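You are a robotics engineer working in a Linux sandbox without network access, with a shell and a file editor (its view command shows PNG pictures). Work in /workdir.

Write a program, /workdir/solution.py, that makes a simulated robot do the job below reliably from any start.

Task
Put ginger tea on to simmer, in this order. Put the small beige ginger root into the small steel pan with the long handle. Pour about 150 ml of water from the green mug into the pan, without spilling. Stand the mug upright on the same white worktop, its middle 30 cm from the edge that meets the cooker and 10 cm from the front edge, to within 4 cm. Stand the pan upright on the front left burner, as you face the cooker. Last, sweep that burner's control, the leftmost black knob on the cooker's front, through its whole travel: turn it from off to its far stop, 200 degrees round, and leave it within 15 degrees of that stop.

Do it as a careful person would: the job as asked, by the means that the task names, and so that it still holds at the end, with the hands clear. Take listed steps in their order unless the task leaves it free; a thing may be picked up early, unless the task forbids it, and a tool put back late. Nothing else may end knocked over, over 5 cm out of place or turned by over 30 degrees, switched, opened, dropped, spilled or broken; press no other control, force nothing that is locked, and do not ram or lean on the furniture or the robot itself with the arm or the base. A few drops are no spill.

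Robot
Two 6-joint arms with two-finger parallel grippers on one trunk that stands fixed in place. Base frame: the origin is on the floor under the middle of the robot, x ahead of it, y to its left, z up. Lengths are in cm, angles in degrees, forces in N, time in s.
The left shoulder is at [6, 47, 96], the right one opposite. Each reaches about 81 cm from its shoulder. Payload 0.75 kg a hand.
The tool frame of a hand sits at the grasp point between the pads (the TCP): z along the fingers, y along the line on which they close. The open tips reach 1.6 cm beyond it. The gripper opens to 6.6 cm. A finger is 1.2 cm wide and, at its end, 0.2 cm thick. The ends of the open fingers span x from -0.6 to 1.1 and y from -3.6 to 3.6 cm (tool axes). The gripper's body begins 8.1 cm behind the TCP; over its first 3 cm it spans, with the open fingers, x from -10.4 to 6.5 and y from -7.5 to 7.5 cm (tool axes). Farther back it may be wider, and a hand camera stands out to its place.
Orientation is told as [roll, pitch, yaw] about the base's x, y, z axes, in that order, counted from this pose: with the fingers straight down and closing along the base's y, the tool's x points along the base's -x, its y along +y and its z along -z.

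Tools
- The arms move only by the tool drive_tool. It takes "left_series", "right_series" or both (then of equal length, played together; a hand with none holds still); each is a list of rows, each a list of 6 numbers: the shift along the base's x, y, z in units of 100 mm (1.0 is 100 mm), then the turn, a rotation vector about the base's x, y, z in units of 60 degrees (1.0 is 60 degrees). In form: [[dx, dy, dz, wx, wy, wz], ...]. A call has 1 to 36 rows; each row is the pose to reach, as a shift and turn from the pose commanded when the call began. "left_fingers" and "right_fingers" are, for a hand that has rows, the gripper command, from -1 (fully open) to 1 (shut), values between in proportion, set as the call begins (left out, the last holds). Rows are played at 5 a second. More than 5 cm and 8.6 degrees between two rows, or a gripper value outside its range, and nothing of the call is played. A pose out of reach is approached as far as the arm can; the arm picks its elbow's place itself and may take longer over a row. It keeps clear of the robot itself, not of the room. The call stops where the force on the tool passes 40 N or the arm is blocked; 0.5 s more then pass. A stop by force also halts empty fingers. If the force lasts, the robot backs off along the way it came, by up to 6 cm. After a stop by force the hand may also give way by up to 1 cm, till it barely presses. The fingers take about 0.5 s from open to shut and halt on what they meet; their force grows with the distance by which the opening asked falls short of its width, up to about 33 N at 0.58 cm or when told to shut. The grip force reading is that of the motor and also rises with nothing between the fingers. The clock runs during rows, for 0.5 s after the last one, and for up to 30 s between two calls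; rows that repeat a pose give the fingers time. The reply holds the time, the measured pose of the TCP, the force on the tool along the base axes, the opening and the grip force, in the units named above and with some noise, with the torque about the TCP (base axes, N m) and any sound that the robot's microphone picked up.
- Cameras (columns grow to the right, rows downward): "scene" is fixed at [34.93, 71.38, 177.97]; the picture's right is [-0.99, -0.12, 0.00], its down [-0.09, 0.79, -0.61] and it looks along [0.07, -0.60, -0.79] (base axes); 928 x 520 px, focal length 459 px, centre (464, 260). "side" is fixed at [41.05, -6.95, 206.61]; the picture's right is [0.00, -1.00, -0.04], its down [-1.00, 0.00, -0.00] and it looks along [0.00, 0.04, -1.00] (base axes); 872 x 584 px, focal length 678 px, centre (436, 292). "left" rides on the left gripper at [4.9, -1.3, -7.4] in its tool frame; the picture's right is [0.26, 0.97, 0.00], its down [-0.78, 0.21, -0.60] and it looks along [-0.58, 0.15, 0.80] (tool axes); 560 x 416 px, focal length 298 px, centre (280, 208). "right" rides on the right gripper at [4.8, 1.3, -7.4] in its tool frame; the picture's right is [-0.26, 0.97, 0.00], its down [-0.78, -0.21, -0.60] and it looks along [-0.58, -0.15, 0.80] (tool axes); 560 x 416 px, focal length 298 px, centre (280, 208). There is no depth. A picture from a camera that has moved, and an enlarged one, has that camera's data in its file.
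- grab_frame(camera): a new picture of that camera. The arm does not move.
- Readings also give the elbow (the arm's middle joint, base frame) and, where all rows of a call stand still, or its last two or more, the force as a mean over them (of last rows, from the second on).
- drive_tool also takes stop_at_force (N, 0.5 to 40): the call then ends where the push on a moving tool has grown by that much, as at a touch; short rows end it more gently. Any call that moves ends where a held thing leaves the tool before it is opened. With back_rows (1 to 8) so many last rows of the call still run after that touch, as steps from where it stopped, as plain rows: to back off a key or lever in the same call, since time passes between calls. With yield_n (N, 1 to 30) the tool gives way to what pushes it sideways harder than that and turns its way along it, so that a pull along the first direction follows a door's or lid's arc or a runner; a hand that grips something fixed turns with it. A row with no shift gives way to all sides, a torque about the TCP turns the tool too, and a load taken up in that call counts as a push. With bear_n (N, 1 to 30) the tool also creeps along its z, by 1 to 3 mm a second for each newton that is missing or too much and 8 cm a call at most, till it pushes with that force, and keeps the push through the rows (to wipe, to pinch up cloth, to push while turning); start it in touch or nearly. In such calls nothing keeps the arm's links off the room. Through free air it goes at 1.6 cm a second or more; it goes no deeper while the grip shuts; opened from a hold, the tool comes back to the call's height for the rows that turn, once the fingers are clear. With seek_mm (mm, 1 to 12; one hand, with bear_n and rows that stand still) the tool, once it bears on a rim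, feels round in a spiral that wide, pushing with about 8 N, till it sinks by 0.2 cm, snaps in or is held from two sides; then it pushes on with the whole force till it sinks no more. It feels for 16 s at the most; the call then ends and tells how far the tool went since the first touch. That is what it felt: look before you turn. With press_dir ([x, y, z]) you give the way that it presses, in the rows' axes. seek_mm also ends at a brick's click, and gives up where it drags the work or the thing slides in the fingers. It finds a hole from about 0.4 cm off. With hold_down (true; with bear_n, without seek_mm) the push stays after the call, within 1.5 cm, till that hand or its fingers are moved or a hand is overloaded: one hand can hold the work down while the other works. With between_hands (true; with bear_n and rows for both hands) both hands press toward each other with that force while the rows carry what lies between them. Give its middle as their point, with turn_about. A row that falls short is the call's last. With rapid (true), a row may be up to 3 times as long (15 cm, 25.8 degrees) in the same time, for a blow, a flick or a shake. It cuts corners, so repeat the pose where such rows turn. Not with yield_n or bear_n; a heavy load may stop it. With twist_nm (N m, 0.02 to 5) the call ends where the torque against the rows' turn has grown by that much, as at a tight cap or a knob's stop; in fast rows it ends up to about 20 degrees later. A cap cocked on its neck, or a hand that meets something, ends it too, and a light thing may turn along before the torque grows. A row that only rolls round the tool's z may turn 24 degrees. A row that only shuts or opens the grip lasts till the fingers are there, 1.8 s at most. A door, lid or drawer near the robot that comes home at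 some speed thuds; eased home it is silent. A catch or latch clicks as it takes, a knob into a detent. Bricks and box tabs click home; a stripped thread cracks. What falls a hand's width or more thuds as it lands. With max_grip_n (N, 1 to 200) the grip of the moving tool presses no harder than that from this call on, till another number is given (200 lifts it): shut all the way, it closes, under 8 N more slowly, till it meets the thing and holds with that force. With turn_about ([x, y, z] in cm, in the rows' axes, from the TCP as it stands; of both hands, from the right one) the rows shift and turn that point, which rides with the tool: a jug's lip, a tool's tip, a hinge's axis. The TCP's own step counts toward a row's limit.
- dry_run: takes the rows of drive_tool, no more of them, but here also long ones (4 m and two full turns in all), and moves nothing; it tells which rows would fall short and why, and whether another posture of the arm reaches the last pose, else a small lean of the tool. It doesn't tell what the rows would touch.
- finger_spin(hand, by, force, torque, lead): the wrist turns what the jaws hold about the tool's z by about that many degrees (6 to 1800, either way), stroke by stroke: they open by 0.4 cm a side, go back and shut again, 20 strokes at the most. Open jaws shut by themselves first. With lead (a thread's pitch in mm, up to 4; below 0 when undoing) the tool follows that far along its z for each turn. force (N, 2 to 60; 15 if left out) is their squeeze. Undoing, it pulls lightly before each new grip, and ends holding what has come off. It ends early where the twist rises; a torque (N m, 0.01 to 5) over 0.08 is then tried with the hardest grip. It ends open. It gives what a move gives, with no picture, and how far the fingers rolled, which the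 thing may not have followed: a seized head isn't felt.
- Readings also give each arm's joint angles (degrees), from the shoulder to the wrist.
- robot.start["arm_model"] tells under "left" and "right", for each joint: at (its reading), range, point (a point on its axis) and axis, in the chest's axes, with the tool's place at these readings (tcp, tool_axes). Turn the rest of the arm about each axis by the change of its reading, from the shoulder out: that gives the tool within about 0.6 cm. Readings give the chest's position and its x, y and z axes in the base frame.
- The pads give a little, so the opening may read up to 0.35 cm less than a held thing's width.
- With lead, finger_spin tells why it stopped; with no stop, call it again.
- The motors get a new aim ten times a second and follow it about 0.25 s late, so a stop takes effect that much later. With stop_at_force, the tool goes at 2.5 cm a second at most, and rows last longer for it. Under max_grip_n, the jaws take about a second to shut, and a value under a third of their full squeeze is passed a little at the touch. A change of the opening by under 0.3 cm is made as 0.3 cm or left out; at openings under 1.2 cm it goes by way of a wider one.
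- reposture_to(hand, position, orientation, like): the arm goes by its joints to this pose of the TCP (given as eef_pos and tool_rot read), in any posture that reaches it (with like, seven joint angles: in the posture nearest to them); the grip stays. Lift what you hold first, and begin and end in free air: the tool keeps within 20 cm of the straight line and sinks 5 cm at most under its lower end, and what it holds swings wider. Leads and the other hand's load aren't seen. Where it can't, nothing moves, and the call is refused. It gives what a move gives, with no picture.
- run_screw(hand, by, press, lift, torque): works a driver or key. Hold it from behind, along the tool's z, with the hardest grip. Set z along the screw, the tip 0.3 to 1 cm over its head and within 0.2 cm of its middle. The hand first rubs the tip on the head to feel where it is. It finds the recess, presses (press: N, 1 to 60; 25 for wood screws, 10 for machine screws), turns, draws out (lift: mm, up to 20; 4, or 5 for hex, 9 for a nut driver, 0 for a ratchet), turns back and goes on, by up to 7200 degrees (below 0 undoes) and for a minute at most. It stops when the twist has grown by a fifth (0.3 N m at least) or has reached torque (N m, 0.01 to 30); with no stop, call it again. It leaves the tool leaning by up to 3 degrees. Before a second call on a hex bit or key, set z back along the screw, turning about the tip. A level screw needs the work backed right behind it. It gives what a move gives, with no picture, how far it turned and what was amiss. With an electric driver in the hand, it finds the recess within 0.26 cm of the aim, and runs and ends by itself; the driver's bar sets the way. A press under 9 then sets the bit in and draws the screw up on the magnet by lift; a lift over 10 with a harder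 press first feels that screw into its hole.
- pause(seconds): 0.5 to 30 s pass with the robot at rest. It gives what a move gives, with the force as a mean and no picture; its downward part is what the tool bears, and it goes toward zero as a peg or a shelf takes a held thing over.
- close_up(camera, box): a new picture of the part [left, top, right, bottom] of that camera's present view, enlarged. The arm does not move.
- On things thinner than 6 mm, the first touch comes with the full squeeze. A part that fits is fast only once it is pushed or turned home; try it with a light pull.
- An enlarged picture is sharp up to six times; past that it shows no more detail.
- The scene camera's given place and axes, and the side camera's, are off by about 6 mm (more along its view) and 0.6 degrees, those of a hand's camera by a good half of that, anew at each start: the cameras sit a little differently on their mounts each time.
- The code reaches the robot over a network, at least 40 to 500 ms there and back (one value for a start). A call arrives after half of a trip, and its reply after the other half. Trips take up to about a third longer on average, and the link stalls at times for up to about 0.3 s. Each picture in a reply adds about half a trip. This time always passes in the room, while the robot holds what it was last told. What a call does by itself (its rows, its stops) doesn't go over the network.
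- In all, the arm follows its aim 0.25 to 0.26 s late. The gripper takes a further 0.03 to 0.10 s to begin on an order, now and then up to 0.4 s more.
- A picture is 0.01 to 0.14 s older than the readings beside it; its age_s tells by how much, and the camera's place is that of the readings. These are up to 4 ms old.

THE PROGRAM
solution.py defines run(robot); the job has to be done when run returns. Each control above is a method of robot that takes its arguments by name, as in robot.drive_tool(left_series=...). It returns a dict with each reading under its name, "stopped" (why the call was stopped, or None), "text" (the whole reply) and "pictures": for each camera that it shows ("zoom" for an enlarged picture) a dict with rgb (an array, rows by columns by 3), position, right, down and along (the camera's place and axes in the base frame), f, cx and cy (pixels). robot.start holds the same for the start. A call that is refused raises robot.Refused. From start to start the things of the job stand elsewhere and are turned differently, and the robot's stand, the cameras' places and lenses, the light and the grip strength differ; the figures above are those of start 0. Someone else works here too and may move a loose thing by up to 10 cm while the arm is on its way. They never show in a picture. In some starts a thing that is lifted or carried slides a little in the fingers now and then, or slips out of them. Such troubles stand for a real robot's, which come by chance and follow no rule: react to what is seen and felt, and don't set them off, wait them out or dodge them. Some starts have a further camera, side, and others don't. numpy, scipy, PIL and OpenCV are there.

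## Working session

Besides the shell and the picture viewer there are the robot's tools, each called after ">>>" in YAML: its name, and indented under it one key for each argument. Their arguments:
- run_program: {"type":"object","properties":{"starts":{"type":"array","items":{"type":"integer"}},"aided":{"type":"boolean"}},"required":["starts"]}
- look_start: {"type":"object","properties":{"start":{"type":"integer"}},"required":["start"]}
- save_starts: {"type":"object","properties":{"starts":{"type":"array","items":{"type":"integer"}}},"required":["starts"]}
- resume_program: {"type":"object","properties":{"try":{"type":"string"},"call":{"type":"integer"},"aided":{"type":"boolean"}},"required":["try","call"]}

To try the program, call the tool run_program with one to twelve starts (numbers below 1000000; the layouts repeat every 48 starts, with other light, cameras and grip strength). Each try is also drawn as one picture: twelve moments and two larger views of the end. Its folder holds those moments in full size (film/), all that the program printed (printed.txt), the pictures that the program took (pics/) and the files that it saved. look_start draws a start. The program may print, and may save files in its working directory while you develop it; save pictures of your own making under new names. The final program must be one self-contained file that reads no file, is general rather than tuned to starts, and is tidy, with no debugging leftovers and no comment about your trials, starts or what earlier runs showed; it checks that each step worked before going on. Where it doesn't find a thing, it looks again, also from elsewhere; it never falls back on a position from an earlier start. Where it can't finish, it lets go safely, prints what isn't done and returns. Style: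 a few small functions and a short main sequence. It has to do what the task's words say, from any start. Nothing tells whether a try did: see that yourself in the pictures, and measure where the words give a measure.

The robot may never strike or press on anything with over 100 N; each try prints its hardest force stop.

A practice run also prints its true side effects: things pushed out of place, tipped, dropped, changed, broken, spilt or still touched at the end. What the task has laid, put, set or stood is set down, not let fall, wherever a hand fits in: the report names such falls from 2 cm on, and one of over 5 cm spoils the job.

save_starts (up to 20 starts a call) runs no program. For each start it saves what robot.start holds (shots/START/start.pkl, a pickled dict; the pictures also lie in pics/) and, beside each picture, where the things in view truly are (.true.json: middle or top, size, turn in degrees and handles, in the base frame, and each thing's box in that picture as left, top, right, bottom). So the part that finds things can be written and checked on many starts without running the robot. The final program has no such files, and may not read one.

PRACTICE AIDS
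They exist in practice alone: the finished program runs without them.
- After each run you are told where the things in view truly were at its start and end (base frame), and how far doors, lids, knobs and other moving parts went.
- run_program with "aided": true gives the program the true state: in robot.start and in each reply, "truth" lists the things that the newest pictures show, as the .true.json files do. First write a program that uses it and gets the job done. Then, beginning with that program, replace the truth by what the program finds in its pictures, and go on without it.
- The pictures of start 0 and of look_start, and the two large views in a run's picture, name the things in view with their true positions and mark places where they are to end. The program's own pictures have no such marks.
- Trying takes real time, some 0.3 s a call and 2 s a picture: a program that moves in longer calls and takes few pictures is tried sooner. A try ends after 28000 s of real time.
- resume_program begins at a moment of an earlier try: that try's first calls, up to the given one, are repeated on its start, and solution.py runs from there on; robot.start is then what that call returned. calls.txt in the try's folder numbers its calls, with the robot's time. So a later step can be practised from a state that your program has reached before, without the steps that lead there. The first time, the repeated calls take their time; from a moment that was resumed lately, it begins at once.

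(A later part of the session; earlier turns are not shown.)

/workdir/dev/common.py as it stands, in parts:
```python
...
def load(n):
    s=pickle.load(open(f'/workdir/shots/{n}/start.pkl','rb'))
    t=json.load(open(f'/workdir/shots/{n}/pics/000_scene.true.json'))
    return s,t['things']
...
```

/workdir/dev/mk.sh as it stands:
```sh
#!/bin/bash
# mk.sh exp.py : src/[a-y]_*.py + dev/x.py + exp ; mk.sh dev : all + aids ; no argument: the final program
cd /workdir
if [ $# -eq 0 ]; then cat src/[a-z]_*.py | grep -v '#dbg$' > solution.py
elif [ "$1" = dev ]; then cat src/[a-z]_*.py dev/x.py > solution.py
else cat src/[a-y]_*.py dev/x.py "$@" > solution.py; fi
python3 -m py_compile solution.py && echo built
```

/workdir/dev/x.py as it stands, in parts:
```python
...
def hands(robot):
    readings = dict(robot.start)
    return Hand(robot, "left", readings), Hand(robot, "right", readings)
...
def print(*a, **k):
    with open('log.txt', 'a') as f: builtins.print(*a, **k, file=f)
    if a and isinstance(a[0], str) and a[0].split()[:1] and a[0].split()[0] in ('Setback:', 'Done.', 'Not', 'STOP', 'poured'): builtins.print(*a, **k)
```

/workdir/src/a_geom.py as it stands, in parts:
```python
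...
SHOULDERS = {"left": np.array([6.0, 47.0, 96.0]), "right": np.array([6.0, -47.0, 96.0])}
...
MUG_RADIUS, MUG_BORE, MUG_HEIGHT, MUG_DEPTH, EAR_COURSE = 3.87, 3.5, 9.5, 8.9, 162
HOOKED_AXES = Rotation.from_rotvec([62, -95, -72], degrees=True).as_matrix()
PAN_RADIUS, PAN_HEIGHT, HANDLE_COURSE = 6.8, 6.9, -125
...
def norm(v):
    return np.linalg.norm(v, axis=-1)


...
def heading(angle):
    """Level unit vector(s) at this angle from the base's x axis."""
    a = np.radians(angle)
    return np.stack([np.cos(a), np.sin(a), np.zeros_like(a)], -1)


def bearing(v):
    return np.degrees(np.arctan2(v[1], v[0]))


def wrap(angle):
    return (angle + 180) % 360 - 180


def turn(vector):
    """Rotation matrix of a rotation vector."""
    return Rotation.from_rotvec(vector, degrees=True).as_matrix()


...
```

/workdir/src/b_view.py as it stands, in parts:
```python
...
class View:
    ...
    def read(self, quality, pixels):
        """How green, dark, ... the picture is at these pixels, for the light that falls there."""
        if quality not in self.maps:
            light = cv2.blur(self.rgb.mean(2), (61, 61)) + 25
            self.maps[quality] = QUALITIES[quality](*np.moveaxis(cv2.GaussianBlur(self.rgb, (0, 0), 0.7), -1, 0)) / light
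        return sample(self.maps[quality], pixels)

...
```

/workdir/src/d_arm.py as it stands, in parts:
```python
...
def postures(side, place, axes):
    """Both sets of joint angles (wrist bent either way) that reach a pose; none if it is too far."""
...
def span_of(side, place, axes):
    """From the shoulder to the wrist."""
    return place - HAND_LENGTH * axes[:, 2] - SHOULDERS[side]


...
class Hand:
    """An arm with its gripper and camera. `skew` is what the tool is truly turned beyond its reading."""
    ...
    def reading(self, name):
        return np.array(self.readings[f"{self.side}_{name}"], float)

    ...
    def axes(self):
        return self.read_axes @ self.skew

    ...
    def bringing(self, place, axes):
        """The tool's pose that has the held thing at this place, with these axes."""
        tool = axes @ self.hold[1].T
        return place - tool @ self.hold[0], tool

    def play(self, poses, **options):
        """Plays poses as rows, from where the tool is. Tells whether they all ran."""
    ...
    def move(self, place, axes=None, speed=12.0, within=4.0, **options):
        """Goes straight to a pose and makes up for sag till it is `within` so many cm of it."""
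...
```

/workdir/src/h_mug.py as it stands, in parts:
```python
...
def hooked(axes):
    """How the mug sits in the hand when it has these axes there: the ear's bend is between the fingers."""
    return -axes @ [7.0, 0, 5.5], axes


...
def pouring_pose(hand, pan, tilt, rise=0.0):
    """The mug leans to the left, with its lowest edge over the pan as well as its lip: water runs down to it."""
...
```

```bash
cd /workdir; sed -n 30,70p runs/046_start17/log.txt | cut -c1-170
```

```text
inspect mug [ 47.12  33.46  91.13 165.7 ] 0.45 [ 0.97  0.38 -6.02]
water [ 47.09  33.47  91.2  165.74] 0.4 depth 7.7 0.2 ml 46
poured 148.16536352492875
burner [ 14.5  -19.25   0.2 ] [0.78] [ 3.57 -0.48 -2.75]
inspect pan [  60.84   17.91   91.56 -122.39] 0.54 [ 2.62  1.12 -5.06]
near t 149.8 r [ 47.55  -2.85 100.84] [ 65.4   4.4 -35.9] F [-3. -3.  2.] w 6.61 0.1 q [43. 20.  0. 96. 93. 12. -4.] 
handle [ 1.36 -0.09  0.06] 0.24 [ 0.96  0.53 -6.78]
at handle [-0.06  0.02  0.06] [-18.5 -15.4   0.6]
grip t 158.6 r [53.93  5.08 99.85] [ 65.    5.8 -36.1] F [-2. -4.  3.] w 2.26 28.9 q [44. 40.  0. 64. 44. 16. 48.] 

STOP stopped in row 7 (right hand): the force on the tool passed its limit at 40
STOP stopped in row 7 (right hand): the force on the tool passed its limit at 40
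Setback: the right arm is blocked
over [-0.04  0.    1.21] [-14.  -10.7   4.3]
further [0.1  0.08 0.25] [1.7 1.  7.2]
inspect pan [  59.85   14.63   91.55 -126.9 ] 0.57 [ 2.5   0.72 -5.38]
inspect pan [  59.89   14.66   91.46 -126.89] 0.47 [ 2.26  0.65 -5.74]
near t 200.6 r [ 45.33  -5.17 100.77] [ 65.    5.2 -40.4] F [0. 4. 4.] w 6.58 0.0 q [ 44.  14.   0. 105. 118.   8. -26.] 
handle [ 1.37 -0.06  0.04] 0.25 [ 0.87  0.9  -6.72]
at handle [-0.01  0.01 -0.01] [-14.3  -9.9   5.3]
grip t 209.4 r [52.11  2.56 99.6 ] [ 65.1   5.4 -40.6] F [-6. -2.  2.] w 2.23 29.0 q [45. 33.  0. 76. 47.  8. 46.] 

STOP stopped in row 8 (right hand): the force on the tool passed its limit at 40
STOP stopped in row 6 (right hand): the force on the tool passed its limit at 40
Setback: the right arm is blocked
over [ 0.13 -0.06  1.84] [ 1.8 -0.1  4.6]
further [ 0.2  -0.03  0.54] [ 1.7 -1.1  6. ]
inspect pan [  60.18   14.29   91.47 -127.15] 0.52 [ 2.31  0.42 -5.71]
near t 246.4 r [ 45.51  -5.32 100.88] [ 65.6   4.7 -40.4] F [-0.  3.  4.] w 6.55 0.1 q [ 44.  14.   0. 105. 123.   8. -31.] 
handle [ 1.33 -0.18  0.13] 0.23 [ 0.86  0.84 -6.64]
at handle [-0.08 -0.   -0.07] [-16.5  -9.8   4.9]
grip t 255.3 r [52.29  2.01 99.58] [ 64.8   5.6 -40.9] F [-2.  0.  3.] w 2.32 29.2 q [45. 33.  0. 77. 48.  8. 45.] 

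lifted t 261.1 r [ 49.81  -0.85 111.93] [ 71.4   6.2 -39.2] F [20. 15. -6.] w 2.12 29.0 q [44. 18.  0. 80. 40. 14. 54.] 

over [-0.01  0.08  1.7 ] [1.3 1.9 6.7]
further [ 0.1  -0.04  0.3 ] [-1.   0.2 12.6]
down 
inspect pan [  48.61  -15.61   94.66 -125.  ] 0.64 [ 3.39 -0.32 -2.88]
off burner [-1.9   1.41  0.06]
knob [ 2.08 -2.29 -1.33] 0.95 angle 0.7 0.95 None
```

```bash
cd /workdir; cat dev/e19.py; cat > dev/t30.py <<'E'
from pv import *
np.set_printoptions(precision=1, suppress=True, linewidth=200)
class H: side='left'; hold=hooked(HOOKED_AXES); bringing=Hand.bringing
h=H()
pan=np.array([66.3,7.6,91.4,0,0,0])
for t in (70,66,62,58,54,50,45,40,35,30,25,20):
    rise=min(4,max(70-t,0)/8)
    p,a=pouring_pose(h,pan,t,rise)
    s=span_of('left',p,a)
    print(t,p,round(norm(s),1),s,max(postures('left',p,a),key=wrist_ease))
E
cd dev; python3 t30.py; sed -n 10,60p ../runs/046_start22/log.txt | cut -c1-150
```

```text
def resumed(robot):
    robot.start.setdefault('pictures', {})
    K = Kitchen(robot); K.cameras = ['scene']
    r = K.left.call('grab_frame', camera='scene'); START['pictures'] = dict(r['pictures'])
    K.corner = true_corner(K.left); K.poses['pan'] = true_pan(K.left); K.poses['mug'] = true_mug(K.left)
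    return K

def run(robot):
    K = resumed(robot)
    add_water(K)
70 [ 61.9   7.2 110.4] 54.3 [ 48.9 -22.6   7. ] [ 24.8  45.4   0.   63.8 -47.9 -59.   92.7]
66 [ 61.3   6.9 111. ] 54.2 [ 48.7 -22.6   8.1] [ 24.9  44.    0.   64.2 -50.7 -58.3  91.3]
62 [ 60.6   6.5 111.5] 54.2 [ 48.4 -22.6   9.2] [ 25.   42.7   0.   64.5 126.4  57.5 -89.9]
58 [ 60.    6.2 112. ] 54.1 [ 48.1 -22.6  10.2] [ 25.1  41.4   0.   64.8 123.5  56.7 -91.1]
54 [ 59.5   5.9 112.4] 54.0 [ 47.8 -22.6  11.3] [ 25.3  40.1   0.   65.1 120.6  55.9 -92.3]
50 [ 58.9   5.7 112.8] 54.0 [ 47.5 -22.6  12.3] [ 25.5  38.9   0.   65.3 117.6  55.1 -93.3]
45 [ 58.2   5.3 113.2] 53.9 [ 47.  -22.7  13.5] [ 25.8  37.5   0.   65.5 113.7  54.  -94.5]
40 [ 57.6   5.1 113.5] 53.9 [ 46.6 -22.8  14.6] [ 26.1  36.1   0.   65.7 109.9  53.  -95.7]
35 [ 57.1   4.7 113.3] 53.9 [ 46.3 -23.   15.3] [ 26.4  35.3   0.   65.8 106.2  52.  -97.2]
30 [ 56.7   4.3 112.8] 53.9 [ 46.  -23.3  15.7] [ 26.9  34.8   0.   65.8 102.8  51.1 -99.1]
25 [ 56.1   3.7 112.2] 53.7 [ 45.4 -23.8  16. ] [  27.7   34.1    0.    66.3   99.7   49.7 -101.3]
20 [ 55.5   3.2 111.6] 53.6 [ 44.8 -24.4  16.3] [  28.6   33.5    0.    66.9   96.6   48.2 -103.5]
inspect mug [ 50.42  12.34  91.33 149.26] 0.45 [-1.41 -1.57  2.01]
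water [ 50.34  12.38  91.53 149.32] 0.37 depth 3.63 0.43 ml 203
inspect pan [  66.81    7.64   91.51 -125.27] 0.66 [ 1.62 -1.51 -0.57]
near [ 50.3   11.95  92.44 149.27  -0.04  -0.06] 0.62 [0.32 2.05 2.14]
near [ 50.54  11.99  92.43 149.31  -0.07  -0.14] 0.53 [-0.47  1.8   1.28]
 t 85.8 l [ 55.93   3.25 112.28] [-51.2 -89.7 -25.1] F [-24.  12.  -7.] w 0.61 32.9 q [  28.   34.    0.   66.   98.   49. -103.] 
handle 0.2 0.7 watch 0.53 tilt 25.3 slid [ 0. -3. -4.] pan [ 0.5 -1.1 -0.5] 
handle 0.2 0.7 watch 0.66 tilt 37.2 slid [ 0. -3. -5.] pan [-0.1 -0.1  0.3] 
handle 0.2 0.71 watch 0.66 tilt 37.8 slid [ 0. -3. -5.] pan [-0.  -0.  -0.1] 
handle 0.1 0.72 watch 0.72 tilt 51.2 slid [ 0. -3. -4.] pan [-0.  -0.1  0.6] 
handle 0.1 0.71 watch 0.56 tilt 65.9 slid [-0. -4. -5.] pan [0.  0.  0.3] 
 t 105.9 l [ 62.62   6.09 110.8 ] [-120.8  -46.1   43. ] F [-9.  3.  1.] w 0.58 33.3 q [ 25.  49.   0.  56. 128.  57. -85.] 
handle 0.2 0.72 watch 0.53 tilt 68.8 slid [-0. -3. -4.] pan [-0.1 -0.   0.2] 
aimed 70.1
STOP stopped in row 7 (left hand): the force on the tool passed its limit at 40 
STOP stopped in row 7 (left hand): the force on the tool passed its limit at 40 
STOP stopped in row 9 (left hand): the force on the tool passed its limit at 40 
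Setback: the mug can't be tilted
over [-0.1  -0.03  1.14] [-16.3   5.2  -2.2]
further [ 0.1  -0.13  0.36] [2.  0.3 4. ]
locate [('mug', array([ 50.33,  11.92,  91.4 , 168.35]), 0.44), ('pan', array([  66.01,    7.55,   91.4 , -125.13]), 0.63)]
inspect mug [ 51.16  12.6   91.35 170.54] 0.47 [-1.39 -1.51  2.12]
water [ 51.08  12.62  91.52 170.53] 0.37 depth 7.33 0.07 ml 61
inspect mug [ 51.19  12.57  91.27 170.43] 0.48 [-1.44 -1.57  1.94]
water [ 51.12  12.61  91.46 170.51] 0.37 depth 7.43 0.11 ml 57
near [ 51.34  12.21  92.46 170.42  -0.02  -0.06] 0.63 [-0.25  1.92  2.47]
near [ 51.4   12.32  92.4  170.42  -0.04  -0.07] 0.5 [-0.07  1.97  2.15]
over [-0.03  0.04  1.9 ] [4.  0.5 2.4]
further [-0.01 -0.07 -0.25] [2.2 0.2 2.3]
 t 187.3 l [45.06 22.11 97.46] [  40.   -66.1 -156.2] F [2. 0. 2.] w 0.58 33.3 q [   9.   32.    0.   87.   67.   93. -138.] 
[-0.25 -0.67  1.24] 
rolled [-0.01 -0.19  0.38] 
inspect mug [ 51.73  20.86  91.5  163.73] 0.57 [-1.15 -1.13  1.85]
water [ 51.71  20.87  91.54 163.74] 0.5 depth 7.53 0.19 ml 53
poured 150.0895890252525
burner [ 14.5 -17.    0.2] [0.8] [1.43 0.9  0.47]
inspect pan [  66.79    8.25   91.81 -125.03] 0.51 [-0.11  1.55 -0.47]
near t 218.4 r [ 52.66 -11.87 100.96] [ 62.6  -0.4 -36.6] F [-7. -3.  2.] w 6.61 0.1 q [30. 17.  0. 98. 79. 21.  0.] 
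handle [ 0.67 -1.24 -0.55] 0.31 [ 0.52  1.43 -0.97]
at handle [ 0.07 -0.06 -0.01] [-14.   -9.1   2.1]
grip t 226.7 r [58.89 -5.44 99.4 ] [ 64.6   0.5 -37.2] F [-3. -0.  4.] w 2.35 33.0 q [33. 34.  0. 75. 67. 20. 16.] 

lifted t 232.9 r [ 56.48  -9.66 111.34] [ 71.7   1.1 -36.5] F [14.  9. -9.] w 2.06 33.4 q [29. 19.  0. 80. 66. 26. 19.] 

over [ 0.   -0.03  1.66] [0.3 0.3 1.6]
further [ 0.18 -0.06  0.23] [ 0.2 -1.5  4.6]
down 
inspect pan [  54.78  -25.07   94.84 -125.  ] 0.6 [1.5  0.98 0.41]
off burner [-0.84  0.96  0.24]
knob [ 1.39 -0.22 -0.79] 0.98 angle 0.2 0.98 None
knob [-0.11 -0.02  0.02] 0.98 angle 0.2 0.98 None
```

```bash
cd /workdir; cat > dev/e20.py <<'E'

def st(h, tag):
    print(tag, h.place, 'str', round(norm(span_of(h.side, h.place, h.axes)), 1), 'F', h.reading('wrist_force').round(), round(norm(h.reading('wrist_force'))), 'M', h.reading('ft_torque'), 'q', h.reading('joint angles').round(1))

def shift(h, d, rows):
    return h.play([(h.place + d * k / rows, h.axes) for k in range(1, rows + 1)])

def run(robot):
    robot.start.setdefault('pictures', {})
    L, h = hands(robot)
    st(h, 'start')
    back = -heading(bearing(h.axes[:, 2]))
    too_far = norm(span_of(h.side, h.place, h.axes)) - 50.5
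    h.move(h.place + too_far * back + Z, speed=4); st(h, 'dragged')
    base = h.place, h.axes
    for name, b in (('now', 0.375), ('vertical', 0.0), ('forward', -0.2)):
        for k in range(5):
            ok = shift(h, 1.5 * Z + b * back, 2); st(h, name)
            if not ok: break
        if name == 'forward': break
        h.move(base[0] - back, base[1], speed=4, within=0.5); st(h, 'down')
        h.move(*base, speed=4); st(h, 'redrag')
    for k in range(5):
        shift(h, 2 * Z + 1.0 * back, 2); st(h, 'sphere')
    for k in range(3):
        shift(h, -1.5 * Z + 0.2 * back, 2); st(h, 'fold')
    for k in range(4):
        shift(h, 2 * back, 2); st(h, 'carry')
E
dev/mk.sh dev/e20.py
```

```text
built
```

>>> resume_program:
  try: "046_start17"
  call: 113

```text
start 17: the program ran to its end; ended at 198 s after 37 calls; force stops 1, the hardest at 40 N; side effects: milk pan is still touched; picture: runs/047_start17/film.png
truly, at the start (base frame, cm): ginger root middle [39.3, 8.2, 92.4], turned 78.0 degrees; milk pan middle [56.9, 11.9, 96.3], turned -125.0 degrees; mug middle [43.4, 22.9, 96.1], turned 150.0 degrees; left worktop top [49.0, 33.0, 91.4], turned -90.0 degrees; front left ring top [51.5, -16.5, 94.6], turned -90.0 degrees; front left knob middle [31.8, -12.9, 85.3], turned to 0.0 degrees (shut 0.0, open 200.0); back right knob middle [31.8, -50.0, 85.3], turned to 0.0 degrees (shut 0.0, open 200.0); burner cap middle [51.5, -57.5, 92.7], turned -90.0 degrees; front right knob middle [31.8, -61.1, 85.3], turned to 0.0 degrees (shut 0.0, open 200.0); back left knob middle [31.8, -24.0, 85.3], turned to 0.0 degrees (shut 0.0, open 200.0); right hob grate middle [63.2, -54.6, 92.7], turned -90.0 degrees; burner cap middle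 [51.5, -16.5, 92.7], turned -90.0 degrees
truly, at the end (base frame, cm): ginger root middle [54.3, 10.2, 93.3], turned 154.0 degrees; milk pan middle [48.9, 1.0, 98.9], turned -122.0 degrees; mug middle [45.8, 33.0, 96.1], turned 162.0 degrees; left worktop top [49.0, 33.0, 91.4], turned -90.0 degrees; front left ring top [51.5, -16.5, 94.6], turned -90.0 degrees; front left knob middle [31.8, -12.9, 85.3], turned to 0.0 degrees (shut 0.0, open 200.0); burner cap middle [51.5, -16.5, 92.7], turned -90.0 degrees; left hob grate middle [63.2, -19.4, 92.7], turned -90.0 degrees; back left knob middle [31.8, -24.0, 85.3], turned to 0.0 degrees (shut 0.0, open 200.0); burner cap middle [76.5, -16.5, 92.7], turned -90.0 degrees; tall glass vase middle [79.5, 9.8, 110.6], turned -90.0 degrees; apple middle [70.5, 25.2, 97.5], turned -104.0 degrees; pink gerbera middle [76.2, 8.6, 115.6], turned -90.0 degrees; orange middle [77.4, 22.7, 97.7], turned -91.0 degrees
truly, parts that move: front left knob turns from 0 (shut) to 200 (open) degrees: 0 at the start, 0 to 0 on the way, 0 at the end; back right knob turns from 0 (shut) to 200 (open) degrees: 0 at the start, 0 to 0 on the way, 0 at the end; front right knob turns from 0 (shut) to 200 (open) degrees: 0 at the start, 0 to 0 on the way, 0 at the end; back left knob turns from 0 (shut) to 200 (open) degrees: 0 at the start, 0 to 0 on the way, 0 at the end; utensil drawer slides from 0 (shut) to 400 (open) mm: 0 at the start, 0 to 0 on the way, 0 at the end
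STOP stopped in row 2 (right hand): the force on the tool passed its limit at 40
```

```bash
cd /workdir; cat runs/047_start17/log.txt
```

```text
start [53.93  5.07 99.86] str 54.3 F [-2. -3.  3.] 4 M [ 1.27 -0.65  0.29] q [44.2 39.9  0.  63.5 43.9 16.5 48.4]
dragged [ 51.88   2.31 100.49] str 51.3 F [16. 15.  1.] 22 M [ 1.38 -0.92  0.09] q [43.5 32.3  0.  75.6 57.9 14.3 33.9]
now [ 51.65   2.03 100.88] str 51.2 F [10. 10. -4.] 14 M [ 1.28 -0.97 -0.46] q [43.5 31.4  0.  75.7 51.9 15.2 39.8]
now [ 51.42   1.63 101.37] str 51.2 F [ 9.  8. -6.] 14 M [ 0.81 -0.62 -0.38] q [43.3 30.5  0.  75.7 47.  16.9 44.7]
now [ 51.17   1.34 101.84] str 51.2 F [ 6.  7. -9.] 12 M [ 0.5  -0.43 -0.31] q [43.2 29.6  0.  75.7 43.2 18.4 48.5]
now [ 50.94   0.96 102.48] str 51.3 F [ -0.   2. -12.] 12 M [ 0.33 -0.26 -0.24] q [43.  28.6  0.  75.5 39.6 20.2 52.2]
now [ 50.83   0.73 103.59] str 51.5 F [ -1.   1. -13.] 13 M [ 0.15 -0.15 -0.26] q [42.9 27.7  0.  74.5 36.3 22.1 55.6]
down [ 52.52   3.15 100.98] str 52.2 F [-15. -11.   4.] 19 M [ 0.42 -0.61 -0.21] q [43.8 34.   0.  72.  53.3 14.7 38.8]
redrag [ 52.15   2.88 100.33] str 51.7 F [17. 14.  1.] 22 M [ 1.31 -0.98  0.16] q [43.7 33.6  0.  74.1 58.5 14.  33.6]
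vertical [ 51.97   2.7  100.68] str 51.7 F [-0.  2. -3.] 4 M [ 1.49 -1.15 -0.43] q [43.8 32.9  0.  74.  52.3 14.8 40.2]
vertical [ 51.95   2.73 101.1 ] str 52.1 F [-2.  1. -6.] 6 M [ 0.95 -0.84 -0.47] q [43.7 32.9  0.  72.5 45.8 16.8 46.7]
vertical [ 51.92   2.74 101.51] str 52.5 F [ -2.  -1. -10.] 10 M [ 0.51 -0.49 -0.38] q [43.7 32.8  0.  71.1 40.6 18.8 51.9]
vertical [ 52.01   2.81 102.44] str 53.0 F [ -3.  -2. -11.] 11 M [ 0.3  -0.24 -0.24] q [43.7 32.8  0.  69.  36.  21.1 56.8]
vertical [ 52.05   2.9  103.51] str 53.6 F [ -4.  -2. -13.] 14 M [ 0.12 -0.1  -0.22] q [43.7 32.7  0.  66.7 32.3 23.5 60.7]
down [ 52.39   3.08 100.64] str 52.1 F [-11.  -8.   3.] 14 M [ 0.66 -0.52 -0.35] q [43.8 34.   0.  72.4 52.8 14.9 39.2]
redrag [ 52.16   2.78 100.39] str 51.7 F [18. 14.  1.] 23 M [ 1.49 -1.    0.26] q [43.7 33.4  0.  74.1 57.3 14.2 34.9]
forward [ 52.09   2.73 100.75] str 51.9 F [-7. -2. -3.] 8 M [ 1.18 -0.97 -0.47] q [43.7 33.1  0.  73.2 50.  15.4 42.5]
forward [ 52.09   2.77 101.25] str 52.4 F [-9. -6. -6.] 13 M [ 0.63 -0.51 -0.36] q [43.7 33.1  0.  71.6 43.4 17.5 49. ]
forward [ 52.24   2.88 102.37] str 53.0 F [-14. -10.  -8.] 19 M [ 0.28 -0.2  -0.24] q [43.7 33.   0.  69.1 37.5 20.1 55.1]
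forward [ 52.35   3.01 103.55] str 53.6 F [-16. -13.  -8.] 22 M [ 0.11 -0.09 -0.19] q [43.7 33.   0.  66.6 33.2 22.4 59.6]
forward [ 52.52   3.15 105.14] str 54.4 F [-20. -20. -10.] 30 M [-0.21  0.13 -0.2 ] q [43.7 33.   0.  63.5 29.3 25.1 63.6]
sphere [ 52.24   2.96 104.88] str 54.4 F [  3.   4. -12.] 13 M [ 0.12 -0.14 -0.19] q [43.7 32.8  0.  63.4 27.7 26.9 65.5]
sphere [ 51.92   2.48 105.31] str 54.4 F [ 15.  15. -13.] 25 M [ 0.15 -0.11 -0.16] q [43.5 31.9  0.  63.3 26.3 29.1 67.2]
sphere [ 51.81   2.04 105.06] str 54.5 F [ 26.  25. -18.] 40 M [ 0.47 -0.32 -0.15] q [43.2 31.7  0.  63.2 25.  31.2 68.9]
STOP stopped in row 2 (right hand): the force on the tool passed its limit at 40
sphere [ 51.76   1.87 104.95] str 54.5 F [0. 0. 2.] 2 M [-0.43  0.3   0.21] q [43.1 31.7  0.  63.2 24.9 31.9 68.9]
sphere [ 51.55   1.64 104.94] str 54.5 F [22. 21. -1.] 30 M [ 0.51 -0.33 -0.11] q [43.  31.3  0.  63.2 24.3 33.1 69.7]
fold [ 51.28   1.32 104.54] str 53.7 F [20. 18.  4.] 28 M [ 0.04 -0.07  0.12] q [43.  30.2  0.  66.1 26.  31.  67.7]
fold [ 51.16   1.04 104.02] str 53.0 F [16. 14.  5.] 22 M [ 0.07 -0.12  0.2 ] q [42.8 29.4  0.  69.  28.6 28.4 64.7]
fold [ 51.04   0.82 103.05] str 52.3 F [14. 12.  7.] 20 M [ 0.39 -0.35  0.22] q [42.8 29.1  0.  71.7 31.5 25.8 61.4]
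carry [ 49.89  -0.7  102.97] str 50.5 F [17. 17.  4.] 24 M [ 0.77 -0.63  0.14] q [42.3 25.2  0.  78.3 35.8 23.5 56.6]
carry [ 48.85  -2.25 103.01] str 48.8 F [16. 15.  4.] 22 M [ 0.86 -0.62  0.21] q [41.7 21.7  0.  83.8 39.7 22.4 52.3]
carry [ 47.69  -3.97 103.02] str 47.0 F [16. 15.  4.] 22 M [ 0.88 -0.62  0.21] q [41.1 18.   0.  89.5 43.8 21.4 47.7]
carry [ 46.66  -5.61 103.1 ] str 45.3 F [15. 14.  3.] 21 M [-0.08  0.    0.18] q [40.3 14.6  0.  94.4 47.8 21.  43.2]
```

```bash
cd /workdir
cat > dev/t30.py <<'E'
from pv import *
np.set_printoptions(precision=0, suppress=True, linewidth=200)
class H: side='left'; hold=hooked(HOOKED_AXES); bringing=Hand.bringing
h=H()
def pp(hand, pan, tilt, off, rise=0.0, spin=246):
    course = bearing(pan[:3] - SHOULDERS[hand.side]) + off
    ahead, left = heading(course), heading(course + 90)
    lean = turn(-ahead * tilt)
    aside = MUG_HEIGHT / 2 * np.sin(np.radians(max(tilt, 30))) + 0.6
    edge = pan[:3] - aside * left - 0.4 * rise * ahead + (PAN_HEIGHT + 0.6 + rise) * Z
    return hand.bringing(edge - MUG_RADIUS * lean @ left, lean @ turn(Z * (course + spin)))
for C in ((41,-9),(31,-19),(36,1),(31,6)):
  pan=np.array([C[0]+25.5,C[1]+16.8,91.4,0,0,0])
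  for off in (-12,0,12,24,36):
    out=[]
    for t,r in ((20,4.5),(45,.3),(72,0)):
        p,a=pp(h,pan,t,off,r); s=span_of('left',p,a)
        out.append('%.1f %s'%(norm(s),postures('left',p,a)[0][[0,4,5,6]]))
    print(C,off,'obs %.0f'%wrap(bearing(pan[:3]-SHOULDERS['left'])+off+90-bearing(pan[:3]-SHOULDERS['right'])),*out,sep=' | ')
E
cd dev; python3 t30.py
```

```text
(41, -9) | -12 | obs 3 | 53.6 [  28.   96.   48. -103.] | 54.4 [ 26. 115.  55. -97.] | 54.4 [ 24. 133.  59. -86.]
(41, -9) | 0 | obs 15 | 53.1 [  33.  104.   32. -108.] | 53.2 [  30.  129.   42. -111.] | 52.7 [  29.  149.   52. -103.]
(41, -9) | 12 | obs 27 | 53.8 [  38.  118.   15. -120.] | 53.1 [  35.  150.   32. -131.] | 52.2 [  33.  168.   47. -122.]
(41, -9) | 24 | obs 39 | 55.8 [  43. -143.    5.  142.] | 54.2 [  39. -178.   26. -162.] | 52.9 [  38. -171.   45. -143.]
(41, -9) | 36 | obs 51 | 58.7 [ 46. -77.  19.  76.] | 56.4 [  43. -142.   27.  162.] | 54.8 [  42. -151.   47. -165.]
(31, -19) | -12 | obs -8 | 52.1 [  39.   98.   49. -106.] | 52.9 [  37.  117.   56. -100.] | 52.8 [ 36. 134.  61. -89.]
(31, -19) | 0 | obs 4 | 51.6 [  45.  107.   32. -113.] | 51.6 [  42.  131.   44. -114.] | 51.1 [  40.  150.   54. -105.]
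(31, -19) | 12 | obs 16 | 52.3 [  50.  125.   17. -128.] | 51.5 [  46.  152.   34. -134.] | 50.6 [  45.  168.   50. -123.]
(31, -19) | 24 | obs 28 | 54.3 [  55. -155.    7.  154.] | 52.6 [  51. -178.   29. -162.] | 51.3 [  49. -171.   48. -143.]
(31, -19) | 36 | obs 40 | 57.3 [ 58. -90.  19.  90.] | 54.8 [  55. -145.   30.  166.] | 53.2 [  54. -152.   50. -163.]
(36, 1) | -12 | obs 1 | 44.8 [  22.  105.   51. -117.] | 45.3 [  19.  122.   62. -110.] | 45.2 [ 18. 137.  70. -96.]
(36, 1) | 0 | obs 13 | 44.3 [  28.  119.   35. -126.] | 44.0 [  25.  137.   51. -123.] | 43.5 [  23.  152.   64. -110.]
(36, 1) | 12 | obs 25 | 45.1 [  34.  145.   22. -149.] | 43.9 [  30.  158.   43. -141.] | 42.9 [  28.  170.   60. -125.]
(36, 1) | 24 | obs 37 | 47.1 [  40. -163.   17.  163.] | 45.1 [  36. -176.   40. -163.] | 43.7 [  34. -171.   59. -142.]
(36, 1) | 36 | obs 49 | 50.1 [  44. -120.   24.  122.] | 47.4 [  40. -151.   41.  174.] | 45.6 [  39. -154.   61. -158.]
(31, 6) | -12 | obs -2 | 38.7 [  19.  107.   53. -122.] | 38.9 [  16.  123.   67. -115.] | 38.7 [  14.  137.   77. -100.]
(31, 6) | 0 | obs 10 | 38.2 [  26.  124.   38. -133.] | 37.5 [  22.  140.   56. -127.] | 36.9 [  19.  152.   71. -113.]
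(31, 6) | 12 | obs 22 | 39.0 [  34.  153.   25. -157.] | 37.5 [  29.  161.   49. -144.] | 36.3 [  26.  170.   67. -127.]
(31, 6) | 24 | obs 34 | 41.0 [  40. -162.   23.  162.] | 38.7 [  35. -175.   46. -164.] | 37.1 [  33. -171.   66. -142.]
(31, 6) | 36 | obs 46 | 44.1 [  44. -127.   30.  131.] | 41.0 [  40. -152.   48.  177.] | 39.1 [  38. -153.   68. -156.]
```

```bash
cd /workdir; for d in runs/045_start* runs/046_start*; do echo "== $d"; awk '/^knob/{k=1} k' $d/log.txt | grep -E "^(knob|turned|STOP)" | sed -e 's/^knob.*angle \([-0-9.]*\).*/a\1/' -e 's/^STOP stopped in row \([0-9]*\).*force.*/F\1!/' -e 's/^STOP stopped in row \([0-9]*\).*held.*/h\1/' -e 's/^turned \([0-9]*\) \([0-9.]*\) \[.*\] \[\(.*\)\]/t\1 w\2 (\3)/' | tr -s ' ' | tr '\n' ' '; echo; done
```

```text
== runs/045_start2
a-0.2 a0.2 t60 w1.1 ( -3.8 -18.3 6.3) a39.2 t60 w3.71 ( 0.6 -16.4 3.9) a92.0 t60 w4.0 ( -2.4 -16.7 4.8) a154.1 t58 w1.51 ( -1.2 -18.9 4.4) a199.8 
== runs/045_start21
a-0.1 a-0.1 h3 t60 w3.81 (-1. 1.7 1.6) a5.5 t60 w3.48 ( -8.4 -21.5 9.6) a67.5 t60 w5.94 ( -7.2 -23.3 0.8) a130.0 t60 w3.73 (-10.6 -25.2 5.3) a183.7 t28 w3.67 ( -8.3 -18.7 1. ) a197.4 
== runs/045_start6
a0.2 a0.2 t40 w5.77 ( 6.5 -13. 0. ) a39.8 h6 t40 w3.44 (-2.3 2.6 1.3) a54.4 t40 w5.86 ( 10.2 -15.2 0.9) a94.6 t40 w3.72 (10.7 -7.3 -3.3) a135.2 h12 t40 w3.75 (-0.9 1.8 -0.3) a167.1 h5 t40 w3.32 (-2.4 2.8 1.6) a175.0 h5 t37 w3.41 (-5.3 6.7 0.8) a186.7 t25 w5.8 ( 4.3 -11.4 0.1) a198.7 
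== runs/045_start8
a0.0 a0.0 t60 w1.09 ( -0.4 -17.1 1.8) a38.3 h13 t60 w1.09 (-0.9 -3. -0.1) a25.5 h4 t60 w1.33 (-2. -2.5 0.3) a-0.0 t60 w1.09 ( -3.2 -19.1 4. ) a37.4 h10 t60 w1.09 (-0.7 -1.9 -0.6) a16.1 t60 w1.09 ( 6.4 -13.9 -2.3) a38.9 h17 t60 w1.09 (2.2 3.6 1.6) a36.9 h10 t60 w1.09 (-0.6 -3. -1.9) a14.8 t60 w1.09 ( -1.4 -17.2 1.2) a37.4 a37.4 h7 t60 w1.12 (-2. -2.5 0.5) a2.9 t60 w1.12 ( 0.2 -17.1 2.1) a37.1 h14 t60 w1.09 (-0.9 -3.3 -0.8) a27.4 h3 t60 w1.8 (-9. -2.7 8.7) a-0.1 t60 w1.12 ( 1.8 -14.1 2.9) a37.4 h10 t60 w1.12 (-0.6 -3.2 -0.3) a12.3 t60 w1.09 ( 1.3 -16.8 -0.7) a38.7 h10 t60 w1.39 (-2.8 -4.1 2.8) a24.9 h3 t60 w1.67 (-1.3 2.2 3.9) a-0.1 a-0.0 t60 w1.09 ( 3.1 -13.6 -2.6) a37.4 h12 t60 w1.09 ( 0.9 -0.9 0.5) a19.3 h1 t60 w1.09 ( 1.6 -10.5 2.6) a39.9 h7 t60 w1.12 (-0.5 -3.7 -2. ) a3.1 t60 w1.12 ( -1.7 -18.6 7.2) a37.4 h8 t60 w1.09 (-1.5 -1.7 1.7) a6.1 t60 w1.12 ( 3.1 -15.1 -0.1) a37.1 h7 t60 w1.12 (-1.8 -3.7 0. ) a0.5 t60 w1.09 ( 3.9 -14. -0.7) a36.8 a37.1 h7 t60 w1.12 ( 0.2 -2.5 0.9) a0.7 t60 w1.09 ( 4.6 -11.4 0.1) a38.2 h10 t60 w1.26 (1. 1.2 0.6) a13.2 t60 w1.12 ( 0.5 -19.7 3. ) a38.9 t60 w3.64 ( -1. -16.1 3.3) a88.0 t60 w4.08 ( 0.4 -16.5 -0.5) a153.4 t59 w1.63 ( 1. -15.1 0.1) a197.8 
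== runs/046_start10
a0.3 a0.2 h15 t55 w4.87 ( 0.6 -4.9 0.2) a58.5 t55 w3.95 ( -0.4 -24.1 -0.1) a110.8 h12 t55 w3.81 (-1. 2.3 1.1) a150.6 h9 t55 w3.61 ( 1.2 -0.7 -1. ) a174.6 t37 w3.75 ( -2.5 -22.8 -0.5) a200.1 
== runs/046_start17
a0.7 a0.1 F15! t55 w4.99 (-1.4 4.8 -1.1) a38.3 t55 w4.44 (-20.9 -30.5 6.9) a88.3 h10 t55 w3.74 (0.4 7.7 2.8) a121.1 F15! t55 w4.7 (-1.5 7.6 -5.3) a161.7 h3 t50 w3.31 ( 0.2 13.2 -6. ) a164.4 t48 w5.54 (-21.4 -30.7 0.3) a199.8 
== runs/046_start22
a0.2 a0.2 t50 w5.86 ( -5.9 -10.9 4.9) a49.9 t50 w5.63 ( -9.6 -10.9 4.7) a99.6 t50 w5.92 ( -7.2 -12.5 6.4) a152.2 t50 w5.45 ( -6.8 -14.3 4.2) a198.9 t13 w3.65 (-12. -12.3 1.9) a198.1 
== runs/046_start24
a-0.5 a-0.4 t50 w5.39 ( -2.4 -15.1 6.9) a44.3 t50 w3.78 ( -3. -11. 1.9) a91.7 t50 w3.88 ( -3.2 -11.6 3.1) a146.3 h9 t50 w3.75 (-4.2 4.3 2.7) a163.0 t49 w3.5 (-1.8 -5.9 4.2) a198.7 
== runs/046_start27

== runs/046_start29
a-0.0 a-0.1 F17! t60 w4.41 (-1. 8.3 4.8) a61.7 t60 w3.72 (-13. -26.2 7.1) a124.8 F12! t60 w3.69 (-1.7 7.6 3.6) a155.3 F16! t57 w3.8 ( 0.9 11.4 3.1) a195.8 
== runs/046_start46
a-0.0 a0.1 t45 w5.68 (-10.6 -15.3 9.2) a44.2 t45 w5.97 ( -8.8 -14.1 7.4) a91.7 t45 w3.76 (-7.5 -4.7 1.7) a137.3 t45 w5.84 ( -7.8 -14.1 6.1) a179.7 t32 w3.33 (-7.5 -6.4 -0.2) a199.6 
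== runs/046_start9
a-0.2 a0.1 t40 w6.0 ( -2.7 -13.6 5.2) a44.0 t40 w5.93 (-3.5 -9.9 0.7) a84.5 t40 w4.48 (-10.5 -8.2 9.3) a136.8 t40 w5.93 (-5. -8.8 7.8) a176.6 t35 w5.97 ( -1.9 -13.9 2.1) a198.5 
```

```bash
cd /workdir; cat > dev/moved.py <<'E'
import sys,re,glob,numpy as np
for d in sorted(sum([glob.glob('/workdir/runs/'+a+'*') for a in sys.argv[1:]],[])):
    try: L=open(d+'/log.txt').read().splitlines()
    except FileNotFoundError: continue
    last={}; out=[]
    for l in L:
        if l.startswith('locate'):
            for n,v in re.findall(r"\('(\w+)', array\(\[([^\]]*)\]",l):
                p=np.array([float(x) for x in v.split(',')])
                if n in last and np.linalg.norm(p[:2]-last[n][:2])>2.2: out.append(f'L:{n} {(p-last[n]).round(1)[[0,1,3]]}')
                last[n]=p
        m=re.match(r'inspect (\w+) \[([^\]]*)\] ([\d.]+)',l)
        if m:
            n=m[1]; p=np.array(m[2].split(),float)
            if n in last and np.linalg.norm(p[:2]-last[n][:2])>2.2: out.append(f'{n} {(p-last[n]).round(1)[[0,1,3]]} s{m[3]}')
            last[n]=p
        if l.startswith(('rolled','down')): last.pop('mug' if l[0]=='r' else 'pan',None)
    print(d.split('/')[-1],*out,sep=' | ')
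E
python3 dev/moved.py 044 045 046; grep -il "someone\|moved" runs/04*/printed.txt runs/04*/calls.txt | head
```

```text
044_start0 | L:mug [ 0.8  2.3 -6.8]
044_start2
044_start3
044_start6
045_start2
045_start21
045_start6
045_start8
046_start10
046_start17 | pan [-1.  -3.3 -4.5] s0.57
046_start22
046_start24
046_start27 | pan [0.9 2.2 0. ] s0.6
046_start29 | pan [2.3 0.5 0. ] s0.42
046_start46
046_start9
runs/040_start43/printed.txt
runs/044_start0/printed.txt
runs/044_start2/printed.txt
```

```bash
cd /workdir; python3 - <<'E'
import json,glob
f=sorted(glob.glob('shots/27/**/*scene*.true.json',recursive=True))[0]
d=json.load(open(f))
for t in (d if isinstance(d,list) else d.get('things',d)):
    if any(k in t['name'] for k in ('ring','goal','milk')): print(t)
E
cat > dev/t31.py <<'E'
import glob,re,json,numpy as np
np.set_printoptions(precision=2,suppress=True)
rows=[]
for d in sorted(glob.glob('/workdir/runs/04[4-6]_*')):
    s=int(d.split('start')[-1]); L=open(d+'/log.txt').read().splitlines()
    t=json.load(open(sorted(glob.glob(f'/workdir/shots/{s}/**/*scene*.true.json',recursive=True))[0]))
    t=t if isinstance(t,list) else t['things']
    ring=np.array([x for x in t if x['name']=='front left ring'][0]['top'])
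    g=lambda l:[np.array(x.split(),float) for x in re.findall(r'\[([^\]]*)\]',l)]
    i=[k for k,l in enumerate(L) if l.startswith('off burner')]
    if not i: continue
    off=g(L[i[0]])[0]; pan,sk2=g(L[i[0]-1]); sk=g([l for l in L if l.startswith('burner')][0])[2]
    near=g([l for l in L[:i[0]] if l.startswith('handle [') and 'watch' not in l][-1])
    print(s,'burner err',(pan[:2]-off[:2]-ring[:2]),'skew',sk,'| off',off[:2],'shift',near[0][:2],'nearskew',near[1])
E
python3 dev/t31.py
```

```text
{'name': 'milk pan', 'centre': [56.9, 6.9, 96.3], 'size': [28.8, 14.5, 9.8], 'yaw': -125.0, 'tilt': 0, 'foot_top_z': [91.4, 101.2], 'handles': [[52.3, -0.3, 99.0]], 'box': [464, 176, 531, 274]}
{'name': 'front left ring', 'top': [51.5, -21.5, 94.6], 'size': [17.0, 17.0], 'yaw': -90.0}
0 burner err [-0.8   0.02] skew [ 0.94 -0.19  0.7 ] | off [ 0.8  -0.03] shift [-0.79  0.22] nearskew [ 0.62 -0.24 -0.35]
3 burner err [-0.18  0.05] skew [ 0.08 -2.17  4.48] | off [-0.68  1.1 ] shift [-1.54  0.59] nearskew [-1.33 -1.42  4.1 ]
6 burner err [-0.36 -0.21] skew [-2.15 -1.96 -3.51] | off [ 0.29 -0.29] shift [-0.73  0.39] nearskew [-0.54 -2.73 -1.92]
2 burner err [-0.72 -0.09] skew [-0.79  0.07 -2.71] | off [-0.83 -0.75] shift [0.85 0.86] nearskew [-0.52 -0.54 -2.02]
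21 burner err [-0.45 -0.53] skew [-0.54 -0.11  1.32] | off [ 1.62 -1.74] shift [-0.2   0.57] nearskew [-0.53 -0.72  1.7 ]
6 burner err [-0.12  0.06] skew [-2.39 -2.25 -3.57] | off [-0.67 -1.03] shift [0.2  0.66] nearskew [-0.93 -3.04 -2.29]
8 burner err [-1.24  0.24] skew [-0.01  1.3  -1.66] | off [0.63 0.04] shift [ 0.02 -0.05] nearskew [ 0.05  1.31 -1.03]
10 burner err [-0.51  0.28] skew [-2.68  0.01 -3.43] | off [ 0.64 -0.63] shift [0.04 0.19] nearskew [ 0.05 -1.18 -0.47]
17 burner err [-0.99 -0.52] skew [ 3.57 -0.48 -2.75] | off [-1.9   1.41] shift [ 1.33 -0.18] nearskew [ 0.86  0.84 -6.64]
22 burner err [-0.88  0.47] skew [1.43 0.9  0.47] | off [-0.84  0.96] shift [ 0.67 -1.24] nearskew [ 0.52  1.43 -0.97]
24 burner err [-0.41  0.03] skew [-2.05 -0.43  4.09] | off [ 0.56 -0.43] shift [-0.58 -0.35] nearskew [-0.86 -0.96  5.39]
27 burner err [-0.47  0.32] skew [-4.36  2.1  -0.32] | off [ 2.61 -0.51] shift [-1.56 -0.52] nearskew [-2.25  1.29  3.89]
29 burner err [-0.92 -0.33] skew [-0.31 -2.36  3.35] | off [-0.55 -1.39] shift [1.39 0.96] nearskew [-1.46 -2.01  3.14]
46 burner err [-0.43  0.07] skew [0.61 0.35 2.39] | off [-0.22  0.63] shift [ 0.38 -0.36] nearskew [-0.35  0.32  1.41]
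9 burner err [0.22 0.19] skew [-1.35 -0.71  5.15] | off [ 0.04 -0.32] shift [ 0.03 -0.91] nearskew [-0.72 -1.25  6.12]
```

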